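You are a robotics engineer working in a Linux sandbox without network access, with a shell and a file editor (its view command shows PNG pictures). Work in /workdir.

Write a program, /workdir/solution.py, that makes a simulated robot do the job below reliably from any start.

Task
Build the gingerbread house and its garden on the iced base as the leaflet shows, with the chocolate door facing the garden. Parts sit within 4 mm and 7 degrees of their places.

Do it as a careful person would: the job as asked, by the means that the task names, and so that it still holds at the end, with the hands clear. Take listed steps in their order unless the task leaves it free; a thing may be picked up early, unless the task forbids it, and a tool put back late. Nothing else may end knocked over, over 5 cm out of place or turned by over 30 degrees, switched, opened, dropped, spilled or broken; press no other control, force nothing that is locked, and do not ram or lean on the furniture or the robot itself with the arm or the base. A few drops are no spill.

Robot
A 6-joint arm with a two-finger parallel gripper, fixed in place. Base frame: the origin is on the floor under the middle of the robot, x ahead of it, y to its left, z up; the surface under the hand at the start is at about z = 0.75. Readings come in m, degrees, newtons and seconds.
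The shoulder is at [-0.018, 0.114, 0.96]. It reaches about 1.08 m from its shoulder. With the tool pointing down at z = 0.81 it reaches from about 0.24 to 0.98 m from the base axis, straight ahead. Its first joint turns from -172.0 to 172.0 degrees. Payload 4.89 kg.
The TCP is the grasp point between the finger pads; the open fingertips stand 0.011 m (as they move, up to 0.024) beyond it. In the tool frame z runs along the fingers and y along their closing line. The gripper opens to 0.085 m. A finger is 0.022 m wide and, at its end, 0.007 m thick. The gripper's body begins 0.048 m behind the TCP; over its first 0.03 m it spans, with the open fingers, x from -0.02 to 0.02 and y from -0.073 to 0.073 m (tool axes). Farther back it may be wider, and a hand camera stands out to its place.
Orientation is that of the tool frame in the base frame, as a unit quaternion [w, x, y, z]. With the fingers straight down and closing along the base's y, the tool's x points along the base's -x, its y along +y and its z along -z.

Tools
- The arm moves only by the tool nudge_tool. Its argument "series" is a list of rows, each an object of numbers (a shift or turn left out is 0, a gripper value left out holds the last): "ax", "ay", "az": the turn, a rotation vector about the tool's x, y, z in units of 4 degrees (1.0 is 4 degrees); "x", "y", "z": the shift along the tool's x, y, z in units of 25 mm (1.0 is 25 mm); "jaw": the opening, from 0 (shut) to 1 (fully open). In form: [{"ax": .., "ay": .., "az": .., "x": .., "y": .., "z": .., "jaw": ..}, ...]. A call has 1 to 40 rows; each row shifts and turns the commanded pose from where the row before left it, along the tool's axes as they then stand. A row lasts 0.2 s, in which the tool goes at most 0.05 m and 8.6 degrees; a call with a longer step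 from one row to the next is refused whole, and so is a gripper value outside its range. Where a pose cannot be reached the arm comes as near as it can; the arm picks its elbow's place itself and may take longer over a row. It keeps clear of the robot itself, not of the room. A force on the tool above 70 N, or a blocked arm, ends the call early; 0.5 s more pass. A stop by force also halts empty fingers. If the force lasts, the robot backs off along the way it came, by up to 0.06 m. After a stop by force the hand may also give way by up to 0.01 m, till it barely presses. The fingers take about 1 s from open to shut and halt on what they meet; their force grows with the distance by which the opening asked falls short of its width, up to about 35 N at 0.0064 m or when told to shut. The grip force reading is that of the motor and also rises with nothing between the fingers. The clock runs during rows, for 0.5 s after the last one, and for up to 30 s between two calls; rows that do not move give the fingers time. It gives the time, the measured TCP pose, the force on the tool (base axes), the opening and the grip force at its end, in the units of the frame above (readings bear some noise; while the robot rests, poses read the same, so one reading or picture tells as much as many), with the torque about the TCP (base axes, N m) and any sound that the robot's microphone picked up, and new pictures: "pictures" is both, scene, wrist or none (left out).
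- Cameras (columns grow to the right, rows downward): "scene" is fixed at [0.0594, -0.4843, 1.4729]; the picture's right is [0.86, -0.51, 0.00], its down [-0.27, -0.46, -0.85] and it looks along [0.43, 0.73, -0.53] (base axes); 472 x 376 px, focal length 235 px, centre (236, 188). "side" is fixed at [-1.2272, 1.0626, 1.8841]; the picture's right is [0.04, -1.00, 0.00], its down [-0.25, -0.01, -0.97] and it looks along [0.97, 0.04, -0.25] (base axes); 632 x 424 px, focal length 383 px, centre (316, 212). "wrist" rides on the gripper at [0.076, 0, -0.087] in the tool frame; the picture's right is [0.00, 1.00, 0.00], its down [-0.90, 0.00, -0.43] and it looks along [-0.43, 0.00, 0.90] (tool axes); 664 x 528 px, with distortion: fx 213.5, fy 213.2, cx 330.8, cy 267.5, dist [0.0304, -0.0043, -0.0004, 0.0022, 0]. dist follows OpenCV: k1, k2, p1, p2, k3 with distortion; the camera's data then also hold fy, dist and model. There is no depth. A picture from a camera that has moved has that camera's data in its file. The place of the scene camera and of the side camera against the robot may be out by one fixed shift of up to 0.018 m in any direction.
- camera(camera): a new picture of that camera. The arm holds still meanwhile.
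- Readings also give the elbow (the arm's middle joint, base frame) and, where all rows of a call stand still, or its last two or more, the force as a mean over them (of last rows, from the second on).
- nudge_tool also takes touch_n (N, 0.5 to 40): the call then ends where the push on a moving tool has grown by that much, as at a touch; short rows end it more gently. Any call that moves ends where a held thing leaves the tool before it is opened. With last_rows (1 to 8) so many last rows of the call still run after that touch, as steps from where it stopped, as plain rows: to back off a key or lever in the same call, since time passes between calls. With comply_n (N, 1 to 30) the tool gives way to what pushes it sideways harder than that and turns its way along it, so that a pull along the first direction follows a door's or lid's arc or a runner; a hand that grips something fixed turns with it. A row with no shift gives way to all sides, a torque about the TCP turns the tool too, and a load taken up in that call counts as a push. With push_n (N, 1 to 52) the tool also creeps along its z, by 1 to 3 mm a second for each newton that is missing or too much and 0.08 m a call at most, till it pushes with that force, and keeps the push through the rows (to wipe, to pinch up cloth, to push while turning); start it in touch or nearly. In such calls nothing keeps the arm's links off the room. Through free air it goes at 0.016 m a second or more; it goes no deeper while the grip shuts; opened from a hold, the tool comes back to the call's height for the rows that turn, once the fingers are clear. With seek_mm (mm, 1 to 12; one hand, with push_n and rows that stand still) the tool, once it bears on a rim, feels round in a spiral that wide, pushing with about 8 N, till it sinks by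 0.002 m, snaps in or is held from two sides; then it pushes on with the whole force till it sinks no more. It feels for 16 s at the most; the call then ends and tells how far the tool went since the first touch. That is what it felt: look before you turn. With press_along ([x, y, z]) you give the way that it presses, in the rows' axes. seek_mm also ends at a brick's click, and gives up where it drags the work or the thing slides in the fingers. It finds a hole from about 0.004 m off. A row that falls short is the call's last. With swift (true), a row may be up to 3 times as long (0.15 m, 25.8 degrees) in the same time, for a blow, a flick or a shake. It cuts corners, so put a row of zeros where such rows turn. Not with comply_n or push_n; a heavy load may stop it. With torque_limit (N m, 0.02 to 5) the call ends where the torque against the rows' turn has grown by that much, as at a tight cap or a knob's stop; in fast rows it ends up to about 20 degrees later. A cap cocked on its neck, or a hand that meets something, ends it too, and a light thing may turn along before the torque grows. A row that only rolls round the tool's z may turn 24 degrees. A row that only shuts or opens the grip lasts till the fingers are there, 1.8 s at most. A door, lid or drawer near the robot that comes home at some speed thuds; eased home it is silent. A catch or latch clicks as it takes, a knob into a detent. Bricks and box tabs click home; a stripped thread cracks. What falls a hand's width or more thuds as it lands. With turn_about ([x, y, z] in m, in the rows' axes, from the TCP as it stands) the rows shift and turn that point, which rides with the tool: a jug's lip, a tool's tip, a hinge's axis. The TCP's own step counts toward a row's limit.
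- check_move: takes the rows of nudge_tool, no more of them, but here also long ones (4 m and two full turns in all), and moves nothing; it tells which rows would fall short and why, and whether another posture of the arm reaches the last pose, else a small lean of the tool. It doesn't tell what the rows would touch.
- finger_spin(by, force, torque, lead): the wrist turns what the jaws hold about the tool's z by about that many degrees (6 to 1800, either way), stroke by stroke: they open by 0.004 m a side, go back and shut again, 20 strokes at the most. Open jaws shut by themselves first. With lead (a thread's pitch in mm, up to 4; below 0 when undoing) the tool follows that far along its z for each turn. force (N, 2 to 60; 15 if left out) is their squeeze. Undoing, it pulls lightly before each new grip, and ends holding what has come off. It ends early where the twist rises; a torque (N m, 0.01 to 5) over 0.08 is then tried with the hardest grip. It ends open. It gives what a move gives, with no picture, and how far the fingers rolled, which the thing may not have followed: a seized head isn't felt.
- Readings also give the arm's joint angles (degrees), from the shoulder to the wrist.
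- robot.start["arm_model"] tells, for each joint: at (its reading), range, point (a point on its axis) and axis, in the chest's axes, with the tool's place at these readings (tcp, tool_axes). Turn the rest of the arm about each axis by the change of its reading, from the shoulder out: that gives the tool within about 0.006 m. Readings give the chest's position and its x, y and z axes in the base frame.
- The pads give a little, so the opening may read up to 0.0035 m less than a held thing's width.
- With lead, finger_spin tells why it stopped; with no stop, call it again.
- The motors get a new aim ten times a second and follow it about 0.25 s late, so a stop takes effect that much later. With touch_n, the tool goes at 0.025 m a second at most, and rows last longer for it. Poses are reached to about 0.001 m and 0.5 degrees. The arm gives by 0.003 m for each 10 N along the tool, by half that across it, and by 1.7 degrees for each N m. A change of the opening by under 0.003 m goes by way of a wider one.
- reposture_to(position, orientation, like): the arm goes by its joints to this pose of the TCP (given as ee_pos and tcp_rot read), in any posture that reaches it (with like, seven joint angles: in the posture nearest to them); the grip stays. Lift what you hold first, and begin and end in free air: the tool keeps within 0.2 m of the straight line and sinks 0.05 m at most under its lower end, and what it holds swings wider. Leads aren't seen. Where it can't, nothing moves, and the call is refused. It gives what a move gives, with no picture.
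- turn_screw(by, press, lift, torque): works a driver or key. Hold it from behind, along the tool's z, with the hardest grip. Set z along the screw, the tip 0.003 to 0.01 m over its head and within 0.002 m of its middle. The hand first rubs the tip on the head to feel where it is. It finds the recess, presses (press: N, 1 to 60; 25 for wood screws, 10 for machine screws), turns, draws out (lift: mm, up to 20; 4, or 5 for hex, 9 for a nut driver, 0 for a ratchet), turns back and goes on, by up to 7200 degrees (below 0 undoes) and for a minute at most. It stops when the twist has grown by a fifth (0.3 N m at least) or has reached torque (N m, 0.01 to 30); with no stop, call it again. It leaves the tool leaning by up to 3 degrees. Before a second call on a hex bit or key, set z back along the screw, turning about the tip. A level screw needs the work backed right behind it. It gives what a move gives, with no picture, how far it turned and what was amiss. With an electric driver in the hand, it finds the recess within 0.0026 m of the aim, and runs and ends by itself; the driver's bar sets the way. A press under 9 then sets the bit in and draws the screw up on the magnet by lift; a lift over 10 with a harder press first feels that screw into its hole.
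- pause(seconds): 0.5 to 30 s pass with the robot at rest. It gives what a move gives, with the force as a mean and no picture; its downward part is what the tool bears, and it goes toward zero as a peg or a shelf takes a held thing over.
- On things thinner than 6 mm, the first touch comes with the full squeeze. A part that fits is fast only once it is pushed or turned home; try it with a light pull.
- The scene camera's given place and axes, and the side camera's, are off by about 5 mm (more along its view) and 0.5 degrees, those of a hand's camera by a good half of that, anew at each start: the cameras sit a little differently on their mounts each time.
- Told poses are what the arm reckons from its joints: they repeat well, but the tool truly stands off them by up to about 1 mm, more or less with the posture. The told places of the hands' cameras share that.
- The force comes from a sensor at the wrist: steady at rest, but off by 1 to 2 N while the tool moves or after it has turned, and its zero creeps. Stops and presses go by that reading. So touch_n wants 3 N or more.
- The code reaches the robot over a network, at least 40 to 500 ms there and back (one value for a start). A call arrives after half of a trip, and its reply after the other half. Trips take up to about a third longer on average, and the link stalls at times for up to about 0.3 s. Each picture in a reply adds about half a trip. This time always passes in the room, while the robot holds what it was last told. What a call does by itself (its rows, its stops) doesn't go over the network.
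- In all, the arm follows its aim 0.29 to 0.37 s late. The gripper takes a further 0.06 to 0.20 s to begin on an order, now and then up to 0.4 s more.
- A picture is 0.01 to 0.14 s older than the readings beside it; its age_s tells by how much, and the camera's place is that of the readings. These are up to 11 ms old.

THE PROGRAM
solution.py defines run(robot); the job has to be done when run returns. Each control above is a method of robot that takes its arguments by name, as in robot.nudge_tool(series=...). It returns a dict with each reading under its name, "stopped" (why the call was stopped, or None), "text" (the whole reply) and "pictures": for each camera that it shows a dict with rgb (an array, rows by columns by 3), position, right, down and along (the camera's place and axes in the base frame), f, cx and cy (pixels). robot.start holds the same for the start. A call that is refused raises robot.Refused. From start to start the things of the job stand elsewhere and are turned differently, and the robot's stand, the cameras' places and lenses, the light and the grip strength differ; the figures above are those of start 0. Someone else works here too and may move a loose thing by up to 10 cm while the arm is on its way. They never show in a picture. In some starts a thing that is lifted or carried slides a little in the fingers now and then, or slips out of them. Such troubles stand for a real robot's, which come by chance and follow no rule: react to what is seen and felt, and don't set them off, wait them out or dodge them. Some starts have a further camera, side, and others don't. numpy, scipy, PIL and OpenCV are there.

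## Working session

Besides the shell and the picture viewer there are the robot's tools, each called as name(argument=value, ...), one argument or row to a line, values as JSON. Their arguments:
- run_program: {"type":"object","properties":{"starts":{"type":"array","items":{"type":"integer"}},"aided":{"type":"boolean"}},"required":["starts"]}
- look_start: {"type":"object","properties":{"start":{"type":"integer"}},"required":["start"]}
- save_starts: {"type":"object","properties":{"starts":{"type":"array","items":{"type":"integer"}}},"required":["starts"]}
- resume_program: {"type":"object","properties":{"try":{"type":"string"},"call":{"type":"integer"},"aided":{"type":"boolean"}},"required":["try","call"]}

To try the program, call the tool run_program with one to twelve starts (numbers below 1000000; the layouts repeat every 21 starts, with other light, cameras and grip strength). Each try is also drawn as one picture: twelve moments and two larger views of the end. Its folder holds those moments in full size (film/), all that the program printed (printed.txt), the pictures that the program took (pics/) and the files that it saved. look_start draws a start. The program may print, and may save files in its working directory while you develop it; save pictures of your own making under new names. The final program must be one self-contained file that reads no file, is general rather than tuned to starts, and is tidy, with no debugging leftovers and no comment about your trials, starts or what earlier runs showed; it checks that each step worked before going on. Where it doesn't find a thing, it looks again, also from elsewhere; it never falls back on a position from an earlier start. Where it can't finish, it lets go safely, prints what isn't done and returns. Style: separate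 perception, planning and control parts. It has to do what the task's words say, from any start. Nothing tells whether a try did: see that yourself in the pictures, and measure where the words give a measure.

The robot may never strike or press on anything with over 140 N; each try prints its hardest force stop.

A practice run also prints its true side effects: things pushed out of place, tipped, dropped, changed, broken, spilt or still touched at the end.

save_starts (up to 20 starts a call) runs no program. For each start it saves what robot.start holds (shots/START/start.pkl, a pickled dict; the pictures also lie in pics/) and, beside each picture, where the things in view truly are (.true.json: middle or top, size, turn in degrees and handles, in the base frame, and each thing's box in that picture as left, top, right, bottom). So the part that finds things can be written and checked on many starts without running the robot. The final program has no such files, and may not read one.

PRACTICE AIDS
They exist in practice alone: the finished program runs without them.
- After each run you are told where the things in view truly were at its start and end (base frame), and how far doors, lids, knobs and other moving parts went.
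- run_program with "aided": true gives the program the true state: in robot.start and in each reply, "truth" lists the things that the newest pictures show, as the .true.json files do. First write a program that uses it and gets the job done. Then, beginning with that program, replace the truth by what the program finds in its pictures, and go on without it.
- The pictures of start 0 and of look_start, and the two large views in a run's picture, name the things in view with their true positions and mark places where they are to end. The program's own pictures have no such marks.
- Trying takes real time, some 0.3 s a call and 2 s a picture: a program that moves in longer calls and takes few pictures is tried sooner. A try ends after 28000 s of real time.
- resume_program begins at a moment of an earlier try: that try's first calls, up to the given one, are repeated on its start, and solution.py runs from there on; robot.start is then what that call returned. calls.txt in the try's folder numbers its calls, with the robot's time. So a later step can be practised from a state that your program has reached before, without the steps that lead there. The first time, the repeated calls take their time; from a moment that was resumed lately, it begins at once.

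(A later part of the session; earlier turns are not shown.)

```bash
cd /workdir; cat src/60_job.py src/50_control.py
```

```text
# ============================================================================================= job

SWEEP = [(0.2, -0.11), (0.17, 0.08), (0.02, -0.15), (-0.22, -0.11), (-0.22, 0.08), (0.32, -0.13), (0, 0.1), (-0.36, -0.05)]
OVERVIEW = hand(0, 0.02, 0.18, 90, -10), hand(-0.05, -0.09, 0.12, 90, 10), hand(0.05, -0.09, 0.12, 90, 10)


@dataclass
class Hold:
    """The part in the hand.  Its `pose` stays the one that it was taken from."""
    part: Part
    plan: Plan
    held: np.ndarray     # its pose in the tool frame
    follow: Callable     # gives that pose anew from a shot, and how well the shot bears it out

    @property
    def square(self):
        """Whether it is a plate that is held by its faces."""
        return self.part.kind in PLATES and abs(self.plan.grip.tool[1, 1]) > 0.9

    @property
    def loose(self):
        """Whether it has moved too far in the fingers to be set into its place."""
        slide = shift(z=-12 * MM) @ self.held @ self.plan.grip.tool @ shift(z=12 * MM)
        distance, angle = apart(slide, np.eye(4))
        if self.part.kind is POP:
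            (x, _, z), taken = self.held[:3, 3] / MM, inv(self.plan.grip.tool)[2, 3] / MM
            return abs(x) > 8 or z > max(fingertip(0.023) / MM - 4.5, taken + 1.5) or angle > 12
        return distance > 8.5 * MM or angle > 8 or self.square and (abs(slide[0, 3]) > 3 * MM or angle > 1.5)


class Job:
    def __init__(self, robot):
        self.arm, self.parts = Arm(robot), leaflet()
        self.base, self.hold, self.door_found = np.eye(4), None, False

    def things(self, *but):
        but = [*but, self.hold and self.hold.part]
        return [(BASE, self.base), (FIXTURES, np.eye(4)),
                *[(part.kind.shape, part.pose) for part in self.parts if not part.missing and part not in but]]

    def planner(self, *but):
        return Planner(self.arm.kinematics, self.arm.rig.kit, self.things(*but))

    def travel(self, goal, opening):
        """Takes the empty hand past everything to the goal, and a picture there."""
        arm = self.arm
        route = self.planner().route(arm.pose, goal, round(max(arm.opening, opening), 3))
        if not arm.move(*route, stride=0.045, opening=opening, look=True):
            raise Trouble("the arm was stopped on its way")
        return arm.shot()

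    def route_for(self, pose, clearance):
        arm, hold = self.arm, self.hold
        load = apply(hold.held, hold.part.kind.shape.skin)
        return self.planner().route(arm.pose, pose @ inv(hold.held), round(arm.opening, 3), load, clearance)

    def carry(self, pose):
        """Takes the held part to this pose: low, slowly, and with a look at it every few centimetres."""
        hold, clearance = self.hold, 4.5 * MM
        for _ in range(6):
            held = hold.held
            for leg in legs(self.route_for(pose, clearance), 0.04 if hold.square else 0.1):
                arrived = self.arm.move(*leg, stride=0.012, touch_n=5, look=True)
                self.feel()
                if not arrived or hold.held is not held:
                    break
            else:
                return
            clearance += 3 * MM * (hold.held is held)
        raise Trouble("it could not be carried there")

    def look(self, view):
        return self.travel(self.planner().viewpoint(view), 0.04)

    # ------------------------------------------------------------------------------------- finding

    def find_base(self):
        """Finds the iced base and calibrates the camera on it."""
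        arm = self.arm
        sweep = [hand(*apply(turn(z=way), [reach, 0, BASE_HEIGHT + 0.3]), way, 15)
                 for reach in (0.48, 0.38) for way in (25, -15, 60)]
        for view in [None, *sweep]:
            if view is not None:
                arm.move(inv(arm.rig.kit) @ view, look=True)
            base, score = spot_base(arm.shot())
            note("spot", score)
            if score < 0.65:
                continue
            arm.rig.kit = arm.rig.kit @ base
            arm.move(raised(hand(0, 0.02, 0, 90, -15), arm.pose[2, 3]), hand(0, 0.02, 0.2, 90, -15), look=True)
            base, score = spot_base(arm.shot())
            note("spot", score)
            if score < 0.75:
                continue
            arm.rig.kit = arm.rig.kit @ base
            shots = []
            for close in (hand(0.05, -0.01, 0.11, 0, -10), hand(0, 0.04, 0.08, 90, -20), hand(0, -0.02, 0.12, 90, 20),
                          hand(-0.05, -0.01, 0.11, 180, -10)):
                arm.move(close, look=True)
                shots.append(arm.shot())
            rig, share = calibrate(shots, arm.rig)
            note("calibrate", six(rig.kit), six(inv(CAMERA_MOUNT) @ rig.mount), rig.gain, share)
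            if share > 0.7:
                arm.rig = rig
                return
            arm.move(hand(0, 0, 0.3, 90))
        raise Hopeless("the iced base was not found")

    def follow_base(self, shot):
        """The base's pose in this shot, if it shows.  Where it has been pushed, the parts on it have gone along."""
        load = [(self.hold.part.kind.shape, shot.tool @ self.hold.held)] if self.hold else []
        base, share = follow_base(shot, self.base, self.things()[1:] + load)
        note("   register", six(base), share)
        if share < 0.55:
            return None
        if np.dot(apart(base, self.base), [1, 2 * MM]) > 1.5 * MM:
            level = shift(*base[:2, 3]) @ turn(z=bearing(base[:3, 0]))
            for part in self.parts:
                if part.seated:
                    part.pose = level @ inv(self.base) @ part.pose
            self.base = level
        return base

    def search(self, part):
        """Looks for a missing part: first where it was last, then all over the board."""
        kind, rejected = part.kind, []
        height = max(0.09, kind.shape.size + 0.01)
        for x, y in [part.pose[:2, 3], *SWEEP] * 2:
            with suppress(Trouble):
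                wide = self.look(hand(x, y + 0.02, max(height, 0.14), 90))
                for middle in spot_part(wide, kind, self.things()):
                    if sum(np.linalg.norm(middle - place) < 0.02 for place in rejected) >= 2:
                        continue
                    views = [(-0.05, 0.04, -10), (0.05, 0.04, -10), (0, -0.05, 5)]
                    shots = [self.look(hand(*middle + [dx, dy, height - middle[2] / 2], 90, lean)) for dx, dy, lean in views]
                    pose, support = locate_part([wide, *shots], kind, middle, self.things())
                    note("search", kind.name, middle * 1000, six(pose), support)
                    if support > 0.6:
                        part.pose, part.missing = pose, False
                        self.door_found &= kind is not GABLE
                        return
                    rejected.append(middle)
        raise Hopeless(f"a {kind.name} was not found")

    def find_door(self, front):
        """Makes `front`, the gable for the garden's side, the one with the door, and its -y face the door's."""
        gables = [part for part in self.parts if part.kind is GABLE and not part.missing and stands(part.pose)]
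        for back in (0.0, 0.03):
            for half, gable in product((180, 0), gables):
                pose = gable.pose @ turn(z=half)
                along = min((0, 180), key=lambda way: abs(wrap(bearing(pose[:3, 0]) + way - 90)))
                view = pose @ shift(y=-0.07) @ turn(z=along) @ hand(-0.035 - back, 0, 0.135, 0, 35)
                strength = door_strength(self.look(view), pose, self.things(gable))
                note("door", strength)
                if strength > 0.5:
                    gable.pose, front.pose = front.pose, pose
                    self.door_found = True
                    return
        front.missing = True
        raise Trouble("its door was not found")

    # ------------------------------------------------------------------------------------ one part

    def approach(self, part):
        """Hovers over the part till it is seen right under the hand; gives the plan for taking it."""
        kind = part.kind
        for _ in range(4):
            plan = self.planner(part).take(part, [self.base @ seat for seat in part.seats])
            shot = self.travel(withdrawn(part.pose @ plan.grip.tool, 0.055), plan.opening)
            pose, support = confirm(shot, kind, part.pose, self.things(part))
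            note("fit", kind.name, six(pose), six(inv(part.pose) @ pose), support, "grip", kind.grips.index(plan.grip), plan.opening, plan.cost, None if plan.rest is None else six(plan.rest))
            if support < 0.55:
                break
            (distance, angle), part.pose = apart(pose, part.pose), pose
            if distance < 4 * MM and angle < 6:
                return plan
        part.missing = True
        raise Trouble("it is not where it was")

    def pick(self, part, plan):
        arm, kind, grasp = self.arm, part.kind, part.pose @ plan.grip.tool
        arm.move(withdrawn(grasp, 48 * MM))
        arm.move(grasp, stride=0.005, touch_n=4)
        if apart(arm.pose, grasp)[0] > 3 * MM or not arm.squeeze(plan.grip.pinch):
            part.failed.append(plan.grip)
            arm.grip(plan.opening)
            arm.move(withdrawn(grasp, 0.055), stride=0.012)
            raise Trouble("the fingers did not get hold of it")
        shot = arm.shot()
        off = inv(shot.tool) @ grasp
        held = step([off[0, 3] / MM, 0, off[2, 3] / MM, 0, rotvec(off)[1], 0]) @ inv(plan.grip.tool)
        follow = partial(follow_pop, self.things()[:2]) if kind is POP else Tracing(shot, kind, held).follow
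        self.hold = Hold(part, plan, held, follow)
        arm.move(*self.planner().lift(kind, part.pose, plan.grip), stride=0.005, swivel=3, touch_n=10, look=True)
        self.feel()

    def watch(self):
        """Follows the carried part where it has slid in the fingers; tells whether it is seen in them."""
        arm, hold = self.arm, self.hold
        hold.held, support = hold.follow(arm.shot(), hold.held)
        arm.lost &= support < 0.6
        return support > 0.4 and not arm.lost

    def feel(self):
        if not self.watch() or self.hold.loose:
            raise Trouble("it has slipped in the fingers")

    def place(self, part):
        """Sets the carried part into its place, feeling about for it if it does not go in at once."""
        arm, hold, kind, planner = self.arm, self.hold, part.kind, self.planner()
        opening = hold.plan.grip.pinch.opening(7)
        seat = inv(self.base) @ planner.seat([self.base @ seat for seat in part.seats], hold.held, opening)
        self.carry(self.base @ seat @ shift(z=(kind.lead_in + 5) * MM))
        for count in range(4):
            base = self.follow_base(arm.shot())
            if base is None:
                raise Trouble("the base is not where it was")
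            goal = base @ seat
            if planner.room(goal @ inv(hold.held), opening) == 0 < planner.room(goal @ hold.plan.grip.tool, opening):
                raise Trouble("it has moved in the fingers, and the hand would hit something")
            above = shift(*part.bias) @ goal @ shift(*nudge(count and part.misses) * kind.leeway * MM, (kind.lead_in + 2.5) * MM)
            arm.align(above @ inv(hold.held), apply(hold.held, kind.feet), -above[:3, 2])
            if self.insert(goal):
                return self.let_go(goal)
            part.misses += 1
            low, high = sorted(apply(arm.pose @ hold.held, kind.feet), key=lambda foot: foot[2])
            if kind in (WALL, FENCE) and high[2] - low[2] > 2 * MM:      # one end has caught on the slot's end
                part.bias = np.clip(part.bias + unit((low - high) * [1, 1, 0]) * 0.5 * MM, -MM, MM)
            arm.advance(above[:3, 2] * (4 * MM - (inv(above) @ arm.pose @ hold.held)[2, 3]), stride=0.01, look=True)
            self.feel()
        raise Trouble("it does not go into its place")

    def insert(self, goal):
        """Lowers the carried part into its place, a short way at first; tells whether it went in or fell there."""
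        arm, hold, kind = self.arm, self.hold, self.hold.part.kind
        start = kind.lead_in + 2.5
        for high, low in pairwise([start, start - 7, 0.3] if start > 9 else [start, 0.3]):
            arm.advance(goal[:3, 2] * (low - high) * MM, stride=0.0015 if high - low < 20 else 0.003, touch_n=5, look=True)
            seen = self.watch()
            if arm.lost:
                break
            errors = (apply(inv(goal) @ arm.pose @ hold.held, kind.feet) - kind.feet) / MM
            note("   seated", six(inv(goal) @ arm.pose @ hold.held), errors.ravel(), seen)
            if not seen or errors[:, 2].max() > low + 2.2 or np.abs(errors[:, :2]).max() > 2.5 + kind.leeway:
                return False
        return True

    def let_go(self, pose):
        """Opens the fingers on the carried part, which is at this pose, and leaves it.

        They only ease off at first, so that they stop it if it starts to tip."""
        hold, self.hold = self.hold, None
        hold.part.pose = pose
        for play in (2.5, 7):
            self.arm.grip(hold.plan.grip.pinch.opening(play))
        self.arm.move(withdrawn(self.arm.pose, 0.055), stride=0.012, look=True)

    def set_down(self, pose, beyond=MM):
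        """Lowers the carried part gently from a little above this pose till it rests, and lets go."""
        arm, aim = self.arm, pose @ inv(self.hold.held)
        arm.move(raised(aim, arm.pose[2, 3]), stride=0.005, touch_n=5)
        for touch in (3, 5):
            if arm.pose[2, 3] > aim[2, 3] + 2 * MM:
                arm.move(shift(z=-beyond) @ aim, stride=0.002, touch_n=touch)
        self.let_go(pose)

    def free_hand(self):
        """Sets the carried part down safely, however it hangs in the fingers.  If it has gone, it counts as missing."""
        arm, hold, part, plan = self.arm, self.hold, self.hold.part, self.hold.plan
        hold.held = inv(plan.grip.tool)
        here = arm.pose @ hold.held
        try:
            if arm.lost:
                raise Trouble("it is gone")
            if np.dot(apart(raised(part.pose, here[2, 3]), here), [1, MM]) < 4 * MM:
                return self.set_down(part.pose)
            pose, beyond = (part.pose if plan.rest is None else plan.rest), MM
            if hold.square and plan.rest is None:
                pose, beyond = self.planner().landing(part.kind, here, plan.grip), 6 * MM
            elif part.kind is POP and plan.rest is None:
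                pose = self.planner().bed(here, plan.grip)
            note("   landing", six(pose))
            if not arm.move(*self.route_for(shift(z=0.025) @ pose, 0.025), stride=0.012, touch_n=8):
                raise Trouble("it could not be carried there")
            self.set_down(pose, beyond)
        except Trouble as trouble:
            note("trouble again:", trouble)
            if not arm.lost:
                lowest = apply(arm.pose @ hold.held, part.kind.shape.skin)[:, 2].min()
                arm.advance([0, 0, BOARD - lowest], stride=0.003, touch_n=3)
            part.missing = True
            self.let_go(arm.pose @ hold.held)

    def sits(self, part):
        """Whether the part is thought to be in its place.  A pop has to stand upright, or it sags further."""
        seats = [self.base @ seat for seat in part.seats]
        if part.kind is POP:
            off = (part.pose - seats[0])[:3, 3] / MM
            return np.linalg.norm(off[:2]) < 1.8 + 0.5 * part.settings and abs(off[2]) < 2.5
        middle = part.kind.shape.middle
        return any(distance < 3 * MM and angle < 5 for distance, angle in (apart(seat @ middle, part.pose @ middle) for seat in seats))

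    def inspect(self, part, shots):
        """Looks at a part that has been let go in its place; it counts as missing if the shots do not show it there."""
        kind = part.kind
        for scale in (1, 3):
            slack = scale * np.array([1.5, 1.5, 0.3, 0.01, 0.01, 0.01] if kind is POP else [0.7] * 6)
            pose, support = fit(shots, SET_BALL if kind is POP else kind, part.pose, slack, self.things(part))
            note("   inspect", kind.name, six(inv(part.pose) @ pose), support)
            if support > 0.6:
                part.pose = pose
                break
        part.seated = support > 0.6 and self.sits(part)
        part.missing = not part.seated

    def install(self, part):
        """Gets one part into its place, from wherever it is or comes to be."""
        for count in range(20):
            try:
                if count:
                    self.follow_base(self.look(hand(*self.base[:2, 3] + [0, -0.02], 0.19, 90, -10)))
                if part.missing:
                    self.search(part)
                if len(part.seats) == 1 and not self.door_found and stands(part.pose):
                    self.find_door(part)
                if self.sits(part):
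                    part.seated = True
                    return
                plan = self.approach(part)
                self.pick(part, plan)
                if plan.rest is not None:
                    self.carry(shift(z=0.008) @ plan.rest)
                    self.set_down(plan.rest)
                    continue
                self.place(part)
                part.settings += 1
                self.inspect(part, [self.arm.shot()])
                if part.seated:
                    return
            except Trouble as trouble:
                note("trouble:", trouble)
                if self.hold:
                    self.free_hand()
        raise Hopeless("it would not go into its place")

    def review(self):
        """Looks over the finished work.  The walls and gables are right if the roof on them is."""
        shots = [self.look(self.base @ view) for view in OVERVIEW]
        self.follow_base(shots[0])
        for part in self.parts:
            if part.kind not in (WALL, GABLE):
                self.inspect(part, shots)

    def build(self):
        self.find_base()
        for part in self.parts:
            if part.missing:
                self.search(part)
        for _ in range(3):
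            for part in self.parts:
                if not part.seated:
                    note("=====", part.kind.name)
                    self.install(part)
            note("===== review")
            self.review()
            if all(part.seated for part in self.parts):
                return
        raise Hopeless("the last look did not show every part in its place")

    def stand_clear(self):
        if self.hold:
            self.free_hand()
        self.arm.move(raised(self.arm.pose, 0.2), touch_n=8)


def run(robot):
    job = Job(robot)
    try:
        job.build()
    except (Trouble, Hopeless) as trouble:
        note("TROUBLE", trouble)
        left = [part.kind.name for part in job.parts if not part.seated]
        print(f"Stopped because {trouble}.  Not in place: {', '.join(left)}.")
    else:
        print("The house and its garden are built.")
    with suppress(Trouble):
        job.stand_clear()


# ========================================================================================= control

class Arm:
    """Moves the tool through poses in the kit frame and keeps the newest readings."""

    def __init__(self, robot):
        self.robot, self.reply, self.rig = robot, robot.start, Rig()
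        self.kinematics = Kinematics(robot.start)
        self.commanded = reading_pose(robot.start)
        self.lost = False                # whether a held thing was reported to have left the fingers

    @property
    def pose(self):
        return inv(self.rig.kit) @ reading_pose(self.reply)

    @property
    def opening(self):
        return self.reply["width"]

    def shot(self):
        if "wrist" not in (self.reply.get("pictures") or {}):
            self.reply = {**self.reply, **self.robot.camera(camera="wrist")}
        return Shot(self.reply, self.rig)

    def nudge(self, rows, **options):
        try:
            self.reply = self.robot.nudge_tool(series=rows, **options)
        except self.robot.Refused as refusal:
            raise Trouble(f"a move was refused ({refusal})") from refusal
        self.lost |= "left the tool" in (self.reply["stopped"] or "")
        if self.reply["stopped"]:
            self.commanded = reading_pose(self.reply)
        return not self.reply["stopped"]

    def move(self, *poses, stride=0.04, swivel=7.0, opening=None, look=False, **options):
        """Goes through the poses, at most `stride` and `swivel` to a row; tells whether nothing stopped it."""
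        path = [self.commanded]
        for pose in poses:
            path += self.kinematics.glide(path[-1], self.rig.kit @ pose, stride, swivel)
        steps = [inv(a) @ b for a, b in pairwise(path + path[-1:] * 2)]
        rows = [dict(zip(("x", "y", "z", "ax", "ay", "az"), map(float, np.r_[d[:3, 3] / 0.025, rotvec(d) / 4])))
                for d in steps]
        if opening is not None:
            rows[0]["jaw"] = float(opening / FULL_OPENING)
        for first in range(0, len(rows), 40):
            if look and first + 40 >= len(rows):
                options["pictures"] = "wrist"
            if not self.nudge(rows[first:first + 40], **options):
                return False
        reached = reading_pose(self.reply)
        if apart(path[0], path[-1])[0] > 10 * MM:
            path[-1] = path[-1] @ turn(*rotvec(inv(path[-1]) @ reached) / 3)
        self.commanded = shift(*reached[:3, 3] - path[-1][:3, 3]) @ path[-1]
        return apart(path[-1], reached)[0] < 6 * MM

    def align(self, pose, points, way):
        """Comes to the pose along `way` again and again, till the points (tool frame) stand a hair from their aims.

        The arm moves in steps of about a millimetre, so each coming ends a little differently."""
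        aim, free = pose, np.array(self.reply["wrist_force"])
        for count in range(14):
            self.move(shift(*-2 * MM * way) @ aim, aim)
            if np.linalg.norm(self.reply["wrist_force"] - free) > 4:
                self.advance(-10 * MM * way)
                raise Trouble("the hand has met something")
            errors = apply(self.pose, points) - apply(pose, points)
            if np.linalg.norm(np.cross(errors, way), axis=1).max() < (0.33 + 0.025 * count) * MM:
                break
            aim = shift(*self.pose[:3, 3] - pose[:3, 3] - errors.mean(0)) @ pose
        note("   align", count, errors.mean(0) * 1000, np.linalg.norm(np.cross(errors, way), axis=1).max() * 1000)

    def advance(self, offset, **options):
        """Shifts the tool from where it is."""
        return self.move(shift(*offset) @ inv(self.rig.kit) @ self.commanded, **options)

    def grip(self, *openings):
        self.nudge([{"jaw": float(opening / FULL_OPENING)} for opening in openings])

    def holds(self, pinch, force):
        """Whether the fingers are on the part with this force.  A close call is settled by more readings."""
        readings = [self.reply["gripper_force"]]
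        while force and abs(np.mean(readings) - force) < 0.5 and len(readings) < 4:
            readings.append(self.robot.pause(seconds=0.5)["gripper_force"])
        return self.opening <= pinch.snug * MM and np.mean(readings) >= force

    def squeeze(self, pinch):
        """Closes on a part till it is held well; tells whether it is.

        The fingers end up to a millimetre off what is asked.  Asking for less could crush the part, so they open
        a little and close again instead; less is only asked where they have met nothing."""
        asked = pinch.asked
        for count in range(18):
            self.lost = False
            self.grip(*[pinch.opening(4 + count * 2.3 % 3)] * (count > 0), asked * MM)
            if "crash" in self.reply["text"]:
                raise Hopeless("it broke")
            if not self.lost and self.holds(pinch, pinch.firm * np.clip(1.4 - count / 15, 0.6, 1)):
                return True
            if self.opening < (asked + 0.25) * MM and self.reply["gripper_force"] < pinch.firm / 2:
                asked -= 0.3
                if self.opening < (pinch.width - 2.5) * MM:
                    break
        return False
```

```bash
cd /workdir; dev/build.sh; cat src/40_planning.py; cat src/90_debug.py; cat dev/exp_drop.py
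```

```text
# ======================================================================================== planning

class Trouble(Exception):
    """A step did not work."""


class Hopeless(Exception):
    """A part is past saving."""


class Kinematics:
    """The arm's joints, from the model in the first reading.  Poses are in the robot's frame."""

    def __init__(self, start):
        model = start["arm_model"]
        real = np.any(model["axis"], axis=1)
        self.points = np.add(model["point"], start["chest position"])[real]
        self.axes, self.rest, self.limits = (np.array(model[key])[real] for key in ("axis", "at", "range"))
        self.tool = reading_pose(start)

    def forward(self, angles):
        """The tool's pose, and each joint's point and axis."""
        T, joints = np.eye(4), []
        for point, axis, change in zip(self.points, self.axes, angles - self.rest):
            joints.append((apply(T, point), T[:3, :3] @ axis))
            T = T @ shift(*point) @ turn(*axis * change) @ shift(*-point)
        return T @ self.tool, *np.swapaxes(joints, 0, 1)

    def inverse(self, pose, reserve=0.0):
        """The joint angles for a pose, or None if they do not keep `reserve` away from their limits."""
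        angles = self.rest.copy()
        for _ in range(40):
            tool, points, axes = self.forward(angles)
            error = np.r_[pose[:3, 3] - tool[:3, 3], np.radians(rotvec(pose @ inv(tool)))]
            if np.linalg.norm(error) < 1e-6:
                angles[-1] = wrap(angles[-1])
                return angles if (np.abs(angles - self.limits.mean(1)) < np.ptp(self.limits, 1) / 2 - reserve).all() else None
            jacobian = np.c_[np.cross(axes, tool[:3, 3] - points), axes].T
            change = np.degrees(np.linalg.lstsq(jacobian, error, rcond=1e-3)[0])
            angles += change / max(1.0, np.abs(change).max() / 25)
            angles[2] = max(angles[2], 1.0)      # the elbow stays bent the same way
        return None

    def glide(self, start, end, stride, swivel):
        """Poses on the way to `end`: the TCP goes straight, and the tool turns as the joints would turn it."""
        distance, angle = apart(start, end)
        if distance < stride and angle < swivel:
            return [end]
        a, b = self.inverse(start, -5), self.inverse(end, -5)
        if a is None or b is None:
            raise Trouble("the arm does not reach there")
        turned = lambda count: [self.forward(angles)[0] for angles in np.linspace(a, b, count + 1)]
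        rate = 8 * max(apart(p, q)[1] for p, q in pairwise(turned(8)))
        poses = turned(int(max(distance / stride, rate / swivel)) + 1)
        for pose, point in zip(poses, np.linspace(start[:3, 3], end[:3, 3], len(poses))):
            pose[:3, 3] = point
        return poses[1:-1] + [end]


def raised(pose, height):
    return shift(z=max(0.0, height - pose[2, 3])) @ pose


def legs(route, length):
    """The route in pieces of about this length; a degree of turning counts as a millimetre and a half."""
    progress = np.cumsum([0, *(np.dot(apart(a, b), [1, 1.5 * MM]) for a, b in pairwise(route))])
    pieces = progress * np.ceil(progress[-1] / length) // (progress[-1] + MM)
    return np.split(np.array(route), np.flatnonzero(np.diff(pieces)) + 1)


def nudge(misses):
    """Where to aim after so many misses, along and across in leeways: a spiral round the reckoned place."""
    angle = np.radians(137.5) * (misses - 1)
    return np.sqrt(misses % 12) * np.array([0.6 * np.cos(angle), 0.3 * np.sin(angle)])


@dataclass
class Plan:
    """How to take a part up, and where to set it down if it cannot go straight to its place."""
    grip: Grip
    opening: float
    cost: float
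    rest: np.ndarray = None


class Planner:
    """Chooses grips, seats and routes that keep the hand clear of the things, given as (shape, pose), the base and
    the fixtures first."""

    RISKS = {12: 0, 7: 0, 4: 4, 2: 11, 1: 16}    # the cost of each margin, in millimetres
    DETOUR = 16                                  # the cost of setting a part down on the way
    CORNER, SIZE = np.array([-700, -600]), np.array([1400, 1200])    # of the height maps, whose cells are millimetres
    BENDS = grid((0, -0.12, 0.12), (0, -0.12, -0.24, 0.12), [0])

    def __init__(self, kinematics, kit, things):
        self.kinematics, self.kit = kinematics, kit
        (_, base), _, *things = things
        self.floor, heights = (np.full(self.SIZE, level, np.float32) for level in (TABLE, -1.0))
        levels = [(oblong(0, -20, 760, 340), np.eye(4), BOARD), (oblong(0, 0, 240, 250), base, 0.0)]
        levels += [(outline, base, SLOT) for outline in BASE_SLOTS] + [(outline, base, 0.8 * MM) for outline in BASE_PATH]
        levels += [(fixture.corners / MM, np.eye(4), fixture.far) for fixture in FIXTURES.solids]
        for outline, pose, level in levels:
            corners = self.cells(apply(pose, np.insert(outline, 2, 0, axis=1) * MM))
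            cv2.fillConvexPoly(self.floor, np.array(corners[::-1], np.int32).T.copy(), level)
        for shape, pose in [*things, (LEAFLET, np.eye(4))]:
            points = apply(pose, shape.skin)
            np.maximum.at(heights, self.cells(points), points[:, 2])
        widen = lambda relief, by: cv2.dilate(relief, cv2.getStructuringElement(cv2.MORPH_ELLIPSE, (2 * by + 1,) * 2))
        self.hollows = -widen(-self.floor, 4)
        self.reliefs = {margin: np.maximum(widen(self.floor, margin) + 0.8 * MM, widen(heights, margin) + margin * MM / 2)
                        for margin in self.RISKS}

    def cells(self, points):
        return tuple(np.moveaxis(np.clip(np.round(points[..., :2] / MM).astype(int) - self.CORNER, 0, self.SIZE - 1), -1, 0))

    def overlap(self, points, margin):
        """How far the points would have to rise to be clear by the margin."""
        return (self.reliefs[margin][self.cells(points)] - points[..., 2]).max(-1)

    def body(self, tool, opening, reserve):
        """Points on the hand and the wrist; None if the pose is not in reach with this reserve (1 is ample, 0 none)."""
        angles = self.kinematics.inverse(self.kit @ tool, 7 * reserve)
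        if angles is None:
            return None
        joints = self.kinematics.forward(angles)[1]
        wrist = [*apply(inv(self.kit), joints[3:5]), apply(tool, [0, 0, -WRIST_LENGTH])]
        points = np.vstack([apply(tool, gripper(opening).skin), apply(tool, CAMERA_BODY.skin),
                            *(joint + WRIST_JOINT for joint in wrist)])
        off_own_body = np.linalg.norm((joints[3] - joints[0])[:2]) > 0.162 + 0.018 * reserve
        return points if off_own_body and points[:, 0].max() < ROOM_WALL - 0.014 * reserve else None

    def room(self, tool, opening):
        """The margin in millimetres that the hand has there and on its way in and out; -1 if that is out of reach."""
        if tool[2, 2] > -0.52:
            return -1
        if self.overlap(apply(tool, gripper(opening).skin), 1) > 0:
            return 0
        margin = max(self.RISKS)
        for distance, reserve in ((0, 1), (0.05, 0.7)):
            points = self.body(withdrawn(tool, distance), opening, reserve)
            if points is None:
                return -1
            margin = next((less for less in self.RISKS if less <= margin and self.overlap(points, less) <= 0), 0)
        return margin

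    def viewpoint(self, view):
        """The view, raised or drawn toward the middle of the work till the arm can take it."""
        inward = unit(np.array([0, -0.04, view[2, 3]]) - view[:3, 3])
        for pull, rise in sorted(grid(np.arange(12), np.arange(5)), key=sum):
            if self.room(shift(*inward * 0.02 * pull + [0, 0, 0.025 * rise]) @ view, 0.04) >= 7:
                return shift(*inward * 0.02 * pull + [0, 0, 0.025 * rise]) @ view
        raise Trouble("there is no room to look")

    def route(self, start, end, opening, load=None, clearance=10 * MM):
        """Waypoints that lead over everything.  A load, given as points in the tool frame, is kept low, so it is
        rather taken round things than over them."""
        stride, swivel, margin = (20 * MM, 6.5, 12) if load is None else (7 * MM, 4, 7)
        line = inv(self.kit) @ np.array([self.kit @ start, *self.kinematics.glide(self.kit @ start, self.kit @ end, stride, swivel)])
        share = np.linspace(0, 1, len(line))[:, None]
        scale = min(1.0, apart(start, end)[0] / 0.25)
        ways = [steps(np.c_[3 * share * (1 - share) * ((1 - share) * a + share * b) * scale / MM, 0 * share * a]) @ line
                for a, b in product(self.BENDS, self.BENDS)]
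        run = lambda way: np.r_[0, np.linalg.norm(np.diff(way[:, :2, 3], axis=0), axis=1).cumsum()]

        def cost(way):
            if load is None:
                return run(way)[-1]
            points = apply(way, load[::7])
            heights = points[..., 2].min(1) + self.overlap(points, 12) - BOARD
            off_board = np.maximum(-0.15 - points[..., 1].mean(1), 0)
            return np.diff(run(way)) @ (1 + (heights + 3 * off_board)[1:] / 0.03) + 5 * np.diff(run(way)).max()

        for way in sorted(ways, key=cost)[:60]:
            needs = []
            for tool, gone in zip(way, run(way)):
                points = self.body(tool, opening, 0 if gone > 0.04 else -1)
                if points is None:
                    break
                points = points if load is None else np.vstack([points, apply(tool, load)])
                needs.append(tool[2, 3] + self.overlap(points, margin) + clearance)
            else:
                if load is None:
                    way[:, 2, 3] = np.maximum(way[:, 2, 3], max(needs))
                    return [*way[:-1:2], way[-1], end]
                needs[0], needs[-1] = max(needs[0], start[2, 3]), max(needs[-1], end[2, 3])
                way[:, 2, 3] = (maximum_filter1d(needs, 3) - 2 * np.abs(run(way)[:, None] - run(way))).max(1)
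                return [*way, end]
        raise Trouble("there is no way there")

    def options(self, part, pose, grips):
        """The plans for taking a part at this pose with these grips, the best first."""
        plans = []
        for grip in grips:
            tool = pose @ grip.tool
            cost = grip.cost + abs(wrap(heading_of(tool) - 80)) / 90 + 6 * part.failed.count(grip)
            for play, tightness in ((12, 0), (7, 2.5), (5, 5)):
                opening = grip.pinch.opening(play)
                margin = self.room(tool, opening)
                if margin > 0:
                    plans.append(Plan(grip, opening, cost + tightness + self.RISKS[margin]))
                if margin < 0 or margin >= 7:
                    break
        return sorted(plans, key=lambda plan: plan.cost)

    def free_places(self, kind, turned, spots, margin):
        """The poses at those spots where a part that is turned so can rest, with this margin all round."""
        turned = turned @ inv(kind.shape.middle)
        turned = shift(z=-apply(turned, kind.shape.skin)[:, 2].min()) @ turned
        points = spots[:, None] + apply(turned, kind.shape.skin[::3])
        levels = self.floor[self.cells(points)].max(1)
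        borne = (levels[:, None] - self.hollows[self.cells(points)] < MM).mean(1)
        even = borne >= (0.7 if kind in PLATES and abs(turned[2, 1]) > 0.9 else 1)
        free = even & (levels >= BOARD - MM) & (self.overlap(points, margin) < levels + 2 * MM)
        return [shift(*spot[:2], level) @ turned for spot, level in zip(spots[free], levels[free])]

    def resting_places(self, kind, pose):
        """Free level places for a part in each of its stances, the most open and the nearest first."""
        spots = grid(np.arange(-0.33, 0.28, 0.03), np.arange(-0.165, 0.11, 0.025), [0])
        around = np.insert(ring(0, 0, 0.1, 8) + ring(0, 0, 0.2, 12), 2, 0, axis=1)
        crowding = np.maximum(self.reliefs[12][self.cells(spots[:, None] + around)] - BOARD, 0).mean(1)
        spots = spots[np.argsort(crowding + 0.06 * np.linalg.norm(spots - pose[:3, 3], axis=1))]
        places = [entry for stance, yaw in product(kind.stances, range(0, 360, 45))
                  for entry in enumerate(self.free_places(kind, turn(z=yaw) @ stance, spots, 7)[:12:2])]
        return [place for _, place in sorted(places, key=lambda entry: entry[0])]

    def landing(self, kind, pose, grip):
        """The nearest place to stand a plate that is at this pose, with room for the hand and for some error."""
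        spots = grid(np.arange(-0.35, 0.3, 0.008), np.arange(-0.17, 0.13, 0.008), [0])
        yaw = bearing(pose[:3, 0])
        places = [place for way in {yaw, yaw // 90 * 90, yaw // 90 * 90 + 90}
                  for place in self.free_places(kind, turn(z=way), spots, 12)]
        for place in sorted(places, key=lambda place: np.dot(apart(place, pose), [1, MM])):
            if self.room(shift(z=-6 * MM) @ place @ grip.tool, grip.pinch.opening(12)) >= 7:
                return place
        raise Trouble("there is no room to set it down")

    def bed(self, pose, grip):
        """An open place to lay down a pop that is at this pose."""
        for place, spin in product(self.resting_places(POP, pose), range(0, 360, 15)):
            if self.room(place @ turn(z=spin) @ grip.tool, grip.pinch.opening(12)) >= 7:
                return place @ turn(z=spin)
        raise Trouble("there is no room to lay it down")

    def lift(self, kind, pose, grip):
        """Tool poses that take a gripped part off its resting place.

        A lying gable would swing down from its lug, so it is tipped up with its foot on the ground, as far as the
        hand has room."""
        if grip.pinch is not LUG:
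            return [shift(*(pose[:3, 2] if pose[2, 2] > 0.7 else np.array([0, 0, 1])) * 14 * MM) @ pose @ grip.tool]
        hinge, tools = shift(*apply(pose, [0, np.sign(pose[2, 1]) * 4 * MM, 0])), []
        for angles in np.linspace(0, rotvec(swing(pose[:3, 2], [0, 0, 1])), 13)[1:]:
            tipped = hinge @ turn(*angles) @ inv(hinge) @ pose
            points = apply(tipped, kind.shape.skin)
            tool = shift(z=(self.floor[self.cells(points)] - points[:, 2]).max() + 1.5 * MM) @ tipped @ grip.tool
            if tools and self.room(tool, LUG.opening(0)) < 1:
                break
            tools.append(tool)
        return tools

    def detour(self, part, pose):
        """The first move on the shortest way from an awkward pose to one from which the part can go to its place."""
        grips, places = part.kind.grips, self.resting_places(part.kind, pose)
        fits = lru_cache(None)(lambda i, grip: self.room(places[i] @ grip.tool, grip.pinch.opening(12)) >= 4)
        options, onward = self.options(part, pose, grips), [grip for grip in grips if grip.final and grip.cost < 2]
        for plan in options:
            if plan.grip.pinch is LUG:
                plan.cost += 3 * max(0, 9 - len(self.lift(part.kind, pose, plan.grip)))
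        options.sort(key=lambda plan: plan.cost)
        for _ in range(3):
            useful = [i for i in range(len(places)) if any(fits(i, grip) for grip in onward)]
            for plan, i in product(options, useful):
                if fits(i, plan.grip):
                    return replace(plan, cost=plan.cost + self.DETOUR, rest=places[i])
            onward = [grip for grip in grips if grip.cost < 2 and any(fits(i, grip) for i in useful)]
        return None

    def ready(self, kind, pose):
        """Whether a part rests so that, once gripped, it is known well enough to go straight to its place."""
        if kind is POP and pose[2, 2] < 0.97:
            return abs(pose[2, 2] - POP_LYING[2, 2]) < 1e-4 and np.ptp(self.floor[self.cells(apply(pose, POP_AXIS))]) < MM
        return kind not in PLATES or stands(pose)

    def take(self, part, seats):
        """The best plan for taking a part up."""
        grips = [grip for grip in part.kind.grips if grip.final] if self.ready(part.kind, part.pose) else []
        plans = self.options(part, part.pose, grips)[:8]
        for plan in plans:
            margin = max(self.room(seat @ plan.grip.tool, plan.grip.pinch.opening(7)) for seat in seats)
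            plan.cost += self.RISKS.get(margin, 30) / 2
        plans = sorted(plans, key=lambda plan: plan.cost)[:1]
        if not plans or plans[0].cost > self.DETOUR + 8:
            plans += filter(None, [self.detour(part, part.pose)])
        if not plans:
            raise Hopeless("there is no room to grip it")
        return min(plans, key=lambda plan: plan.cost)

    def seat(self, seats, held, opening):
        """The seat that leaves the hand most room and lets the camera see the base."""
        def merit(seat):
            tool = seat @ inv(held)
            room = self.room(tool, opening)
            view = np.cos(np.radians(heading_of(tool) - bearing([0, 0.06, 0] - seat[:3, 3])))
            return -np.inf if room < 0 else (room or -10) + 3 * view

        best = max(seats, key=merit)
        if merit(best) == -np.inf:
            raise Trouble("its place is out of reach")
        return best


# ---- debug wrapper
import pickle as _pk, time as _tm, traceback as _tb, sys as _sys
np.set_printoptions(precision=2, suppress=True, floatmode='fixed', sign=' ', linewidth=200)
_LOG = open("log.txt", "w")
def note(*a):
    print(*[round(float(x), 3) if isinstance(x, float) else x for x in a], file=_LOG, flush=True)
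def six(T): return np.r_[T[:3, 3] * 1000, rotvec(T)]
class _Spy:
    def __init__(s, robot):
        s._r = robot; s.start = robot.start; s.Refused = robot.Refused; s.calls = []; s.n = 0; s.job = None
    def __getattr__(s, name):
        f = getattr(s._r, name)
        def g(**k):
            o = f(**k); s.n += 1
            if 'ee_pos' not in o: o = {**s.job.arm.reply, **o}
            d = {a: b for a, b in o.items() if a != 'pictures'}
            d['pictures'] = {c: {a: b for a, b in p.items() if a != 'rgb'} for c, p in (o.get('pictures') or {}).items()}
            for c, p in d['pictures'].items(): p['sum'] = int(np.asarray(o['pictures'][c]['rgb'], np.int64).sum())
            d['call'] = name; d['args'] = k; d['n'] = s.n
            j = s.job; rig = j.arm.rig
            d['kit'] = rig.kit; d['mount'] = rig.mount; d['gain'] = rig.gain
            d['parts'] = [None if p.missing else p.pose for p in j.parts]; d['held'] = j.hold and j.hold.held; d['carried'] = j.parts.index(j.hold.part) if j.hold else None
            T = inv(rig.kit) @ reading_pose(o); where = f"{T[:3,3]*1000} h{heading_of(T):.0f} l{angle_between(T[:3,2],[0,0,-1]):.0f}"
            s.calls.append(d)
            extra = [l[:110] for l in o['text'].split('\n') if l.split(':')[0] not in ('time','ee_pos','tcp_rot','wrist_force','wrist_torque','width','gripper_force','joint angles','elbow','chest position','chest axes','pictures','mean force') and not l.startswith(('joints allow','truth'))]
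            if name != 'check_move':
                note(f"  #{s.n} t{o.get('time')} {name[:1]}{len(k.get('series',[])) or ''} {where} F{o.get('wrist_force')} w{o.get('width')} g{o.get('gripper_force')}", 'PIC' if d['pictures'] else '', *[f'{a}={b}' for a, b in k.items() if a not in ('series','pictures','camera')], *extra)
            return o
        return g
_run = run
_init = Job.__init__
def _init2(self, robot):
    robot.job = self; _init(self, robot)
Job.__init__ = _init2
def run(robot):
    spy = _Spy(robot); t = _tm.time()
    try: _run(spy)
    except Exception:
        note(_tb.format_exc()); raise
    finally:
        _pk.dump(spy.calls, open('calls.pkl', 'wb')); note('real time', _tm.time() - t, 'cpu', _tm.process_time(), _sys.version)

_ONLY, _DROP = __ONLY__, __DROP__
def run(robot):
    job = Job(robot); arm = job.arm
    rng = np.random.default_rng(int(np.asarray(robot.start['pictures']['wrist']['rgb'], np.int64).sum()))
    todo = {int(rng.choice(g)) for g in _DROP}; carry = job.carry
    def faulty(pose):
        hold = job.hold
        if job.parts.index(hold.part) in todo and hold.plan.rest is None:
            todo.discard(job.parts.index(hold.part))
            route = job.route_for(pose, 4.5 * MM)
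            k = int(rng.integers(len(route) * 45 // 100, len(route) - 2))
            arm.move(*route[:k], stride=0.02)
            note("DROPPED at", k, "of", len(route), six(arm.pose @ hold.held))
            arm.move(*route[k:k + 2], stride=0.004, opening=hold.plan.grip.pinch.opening(3.2), look=True)
            arm.lost = True; raise Trouble("dropped")
        return carry(pose)
    job.carry = faulty
    job.find_base()
    for part in job.parts:
        if part.missing: job.search(part)
    for i in _ONLY:
        part = job.parts[i]; note("=====", part.kind.name)
        try: job.install(part)
        except (Trouble, Hopeless) as e:
            note("FAILED", e); print("failed", i, e)
            if job.hold: job.free_hand()
            if i < 6: break
    job.look(hand(0, -0.1, 0.17, 90, 10))
```

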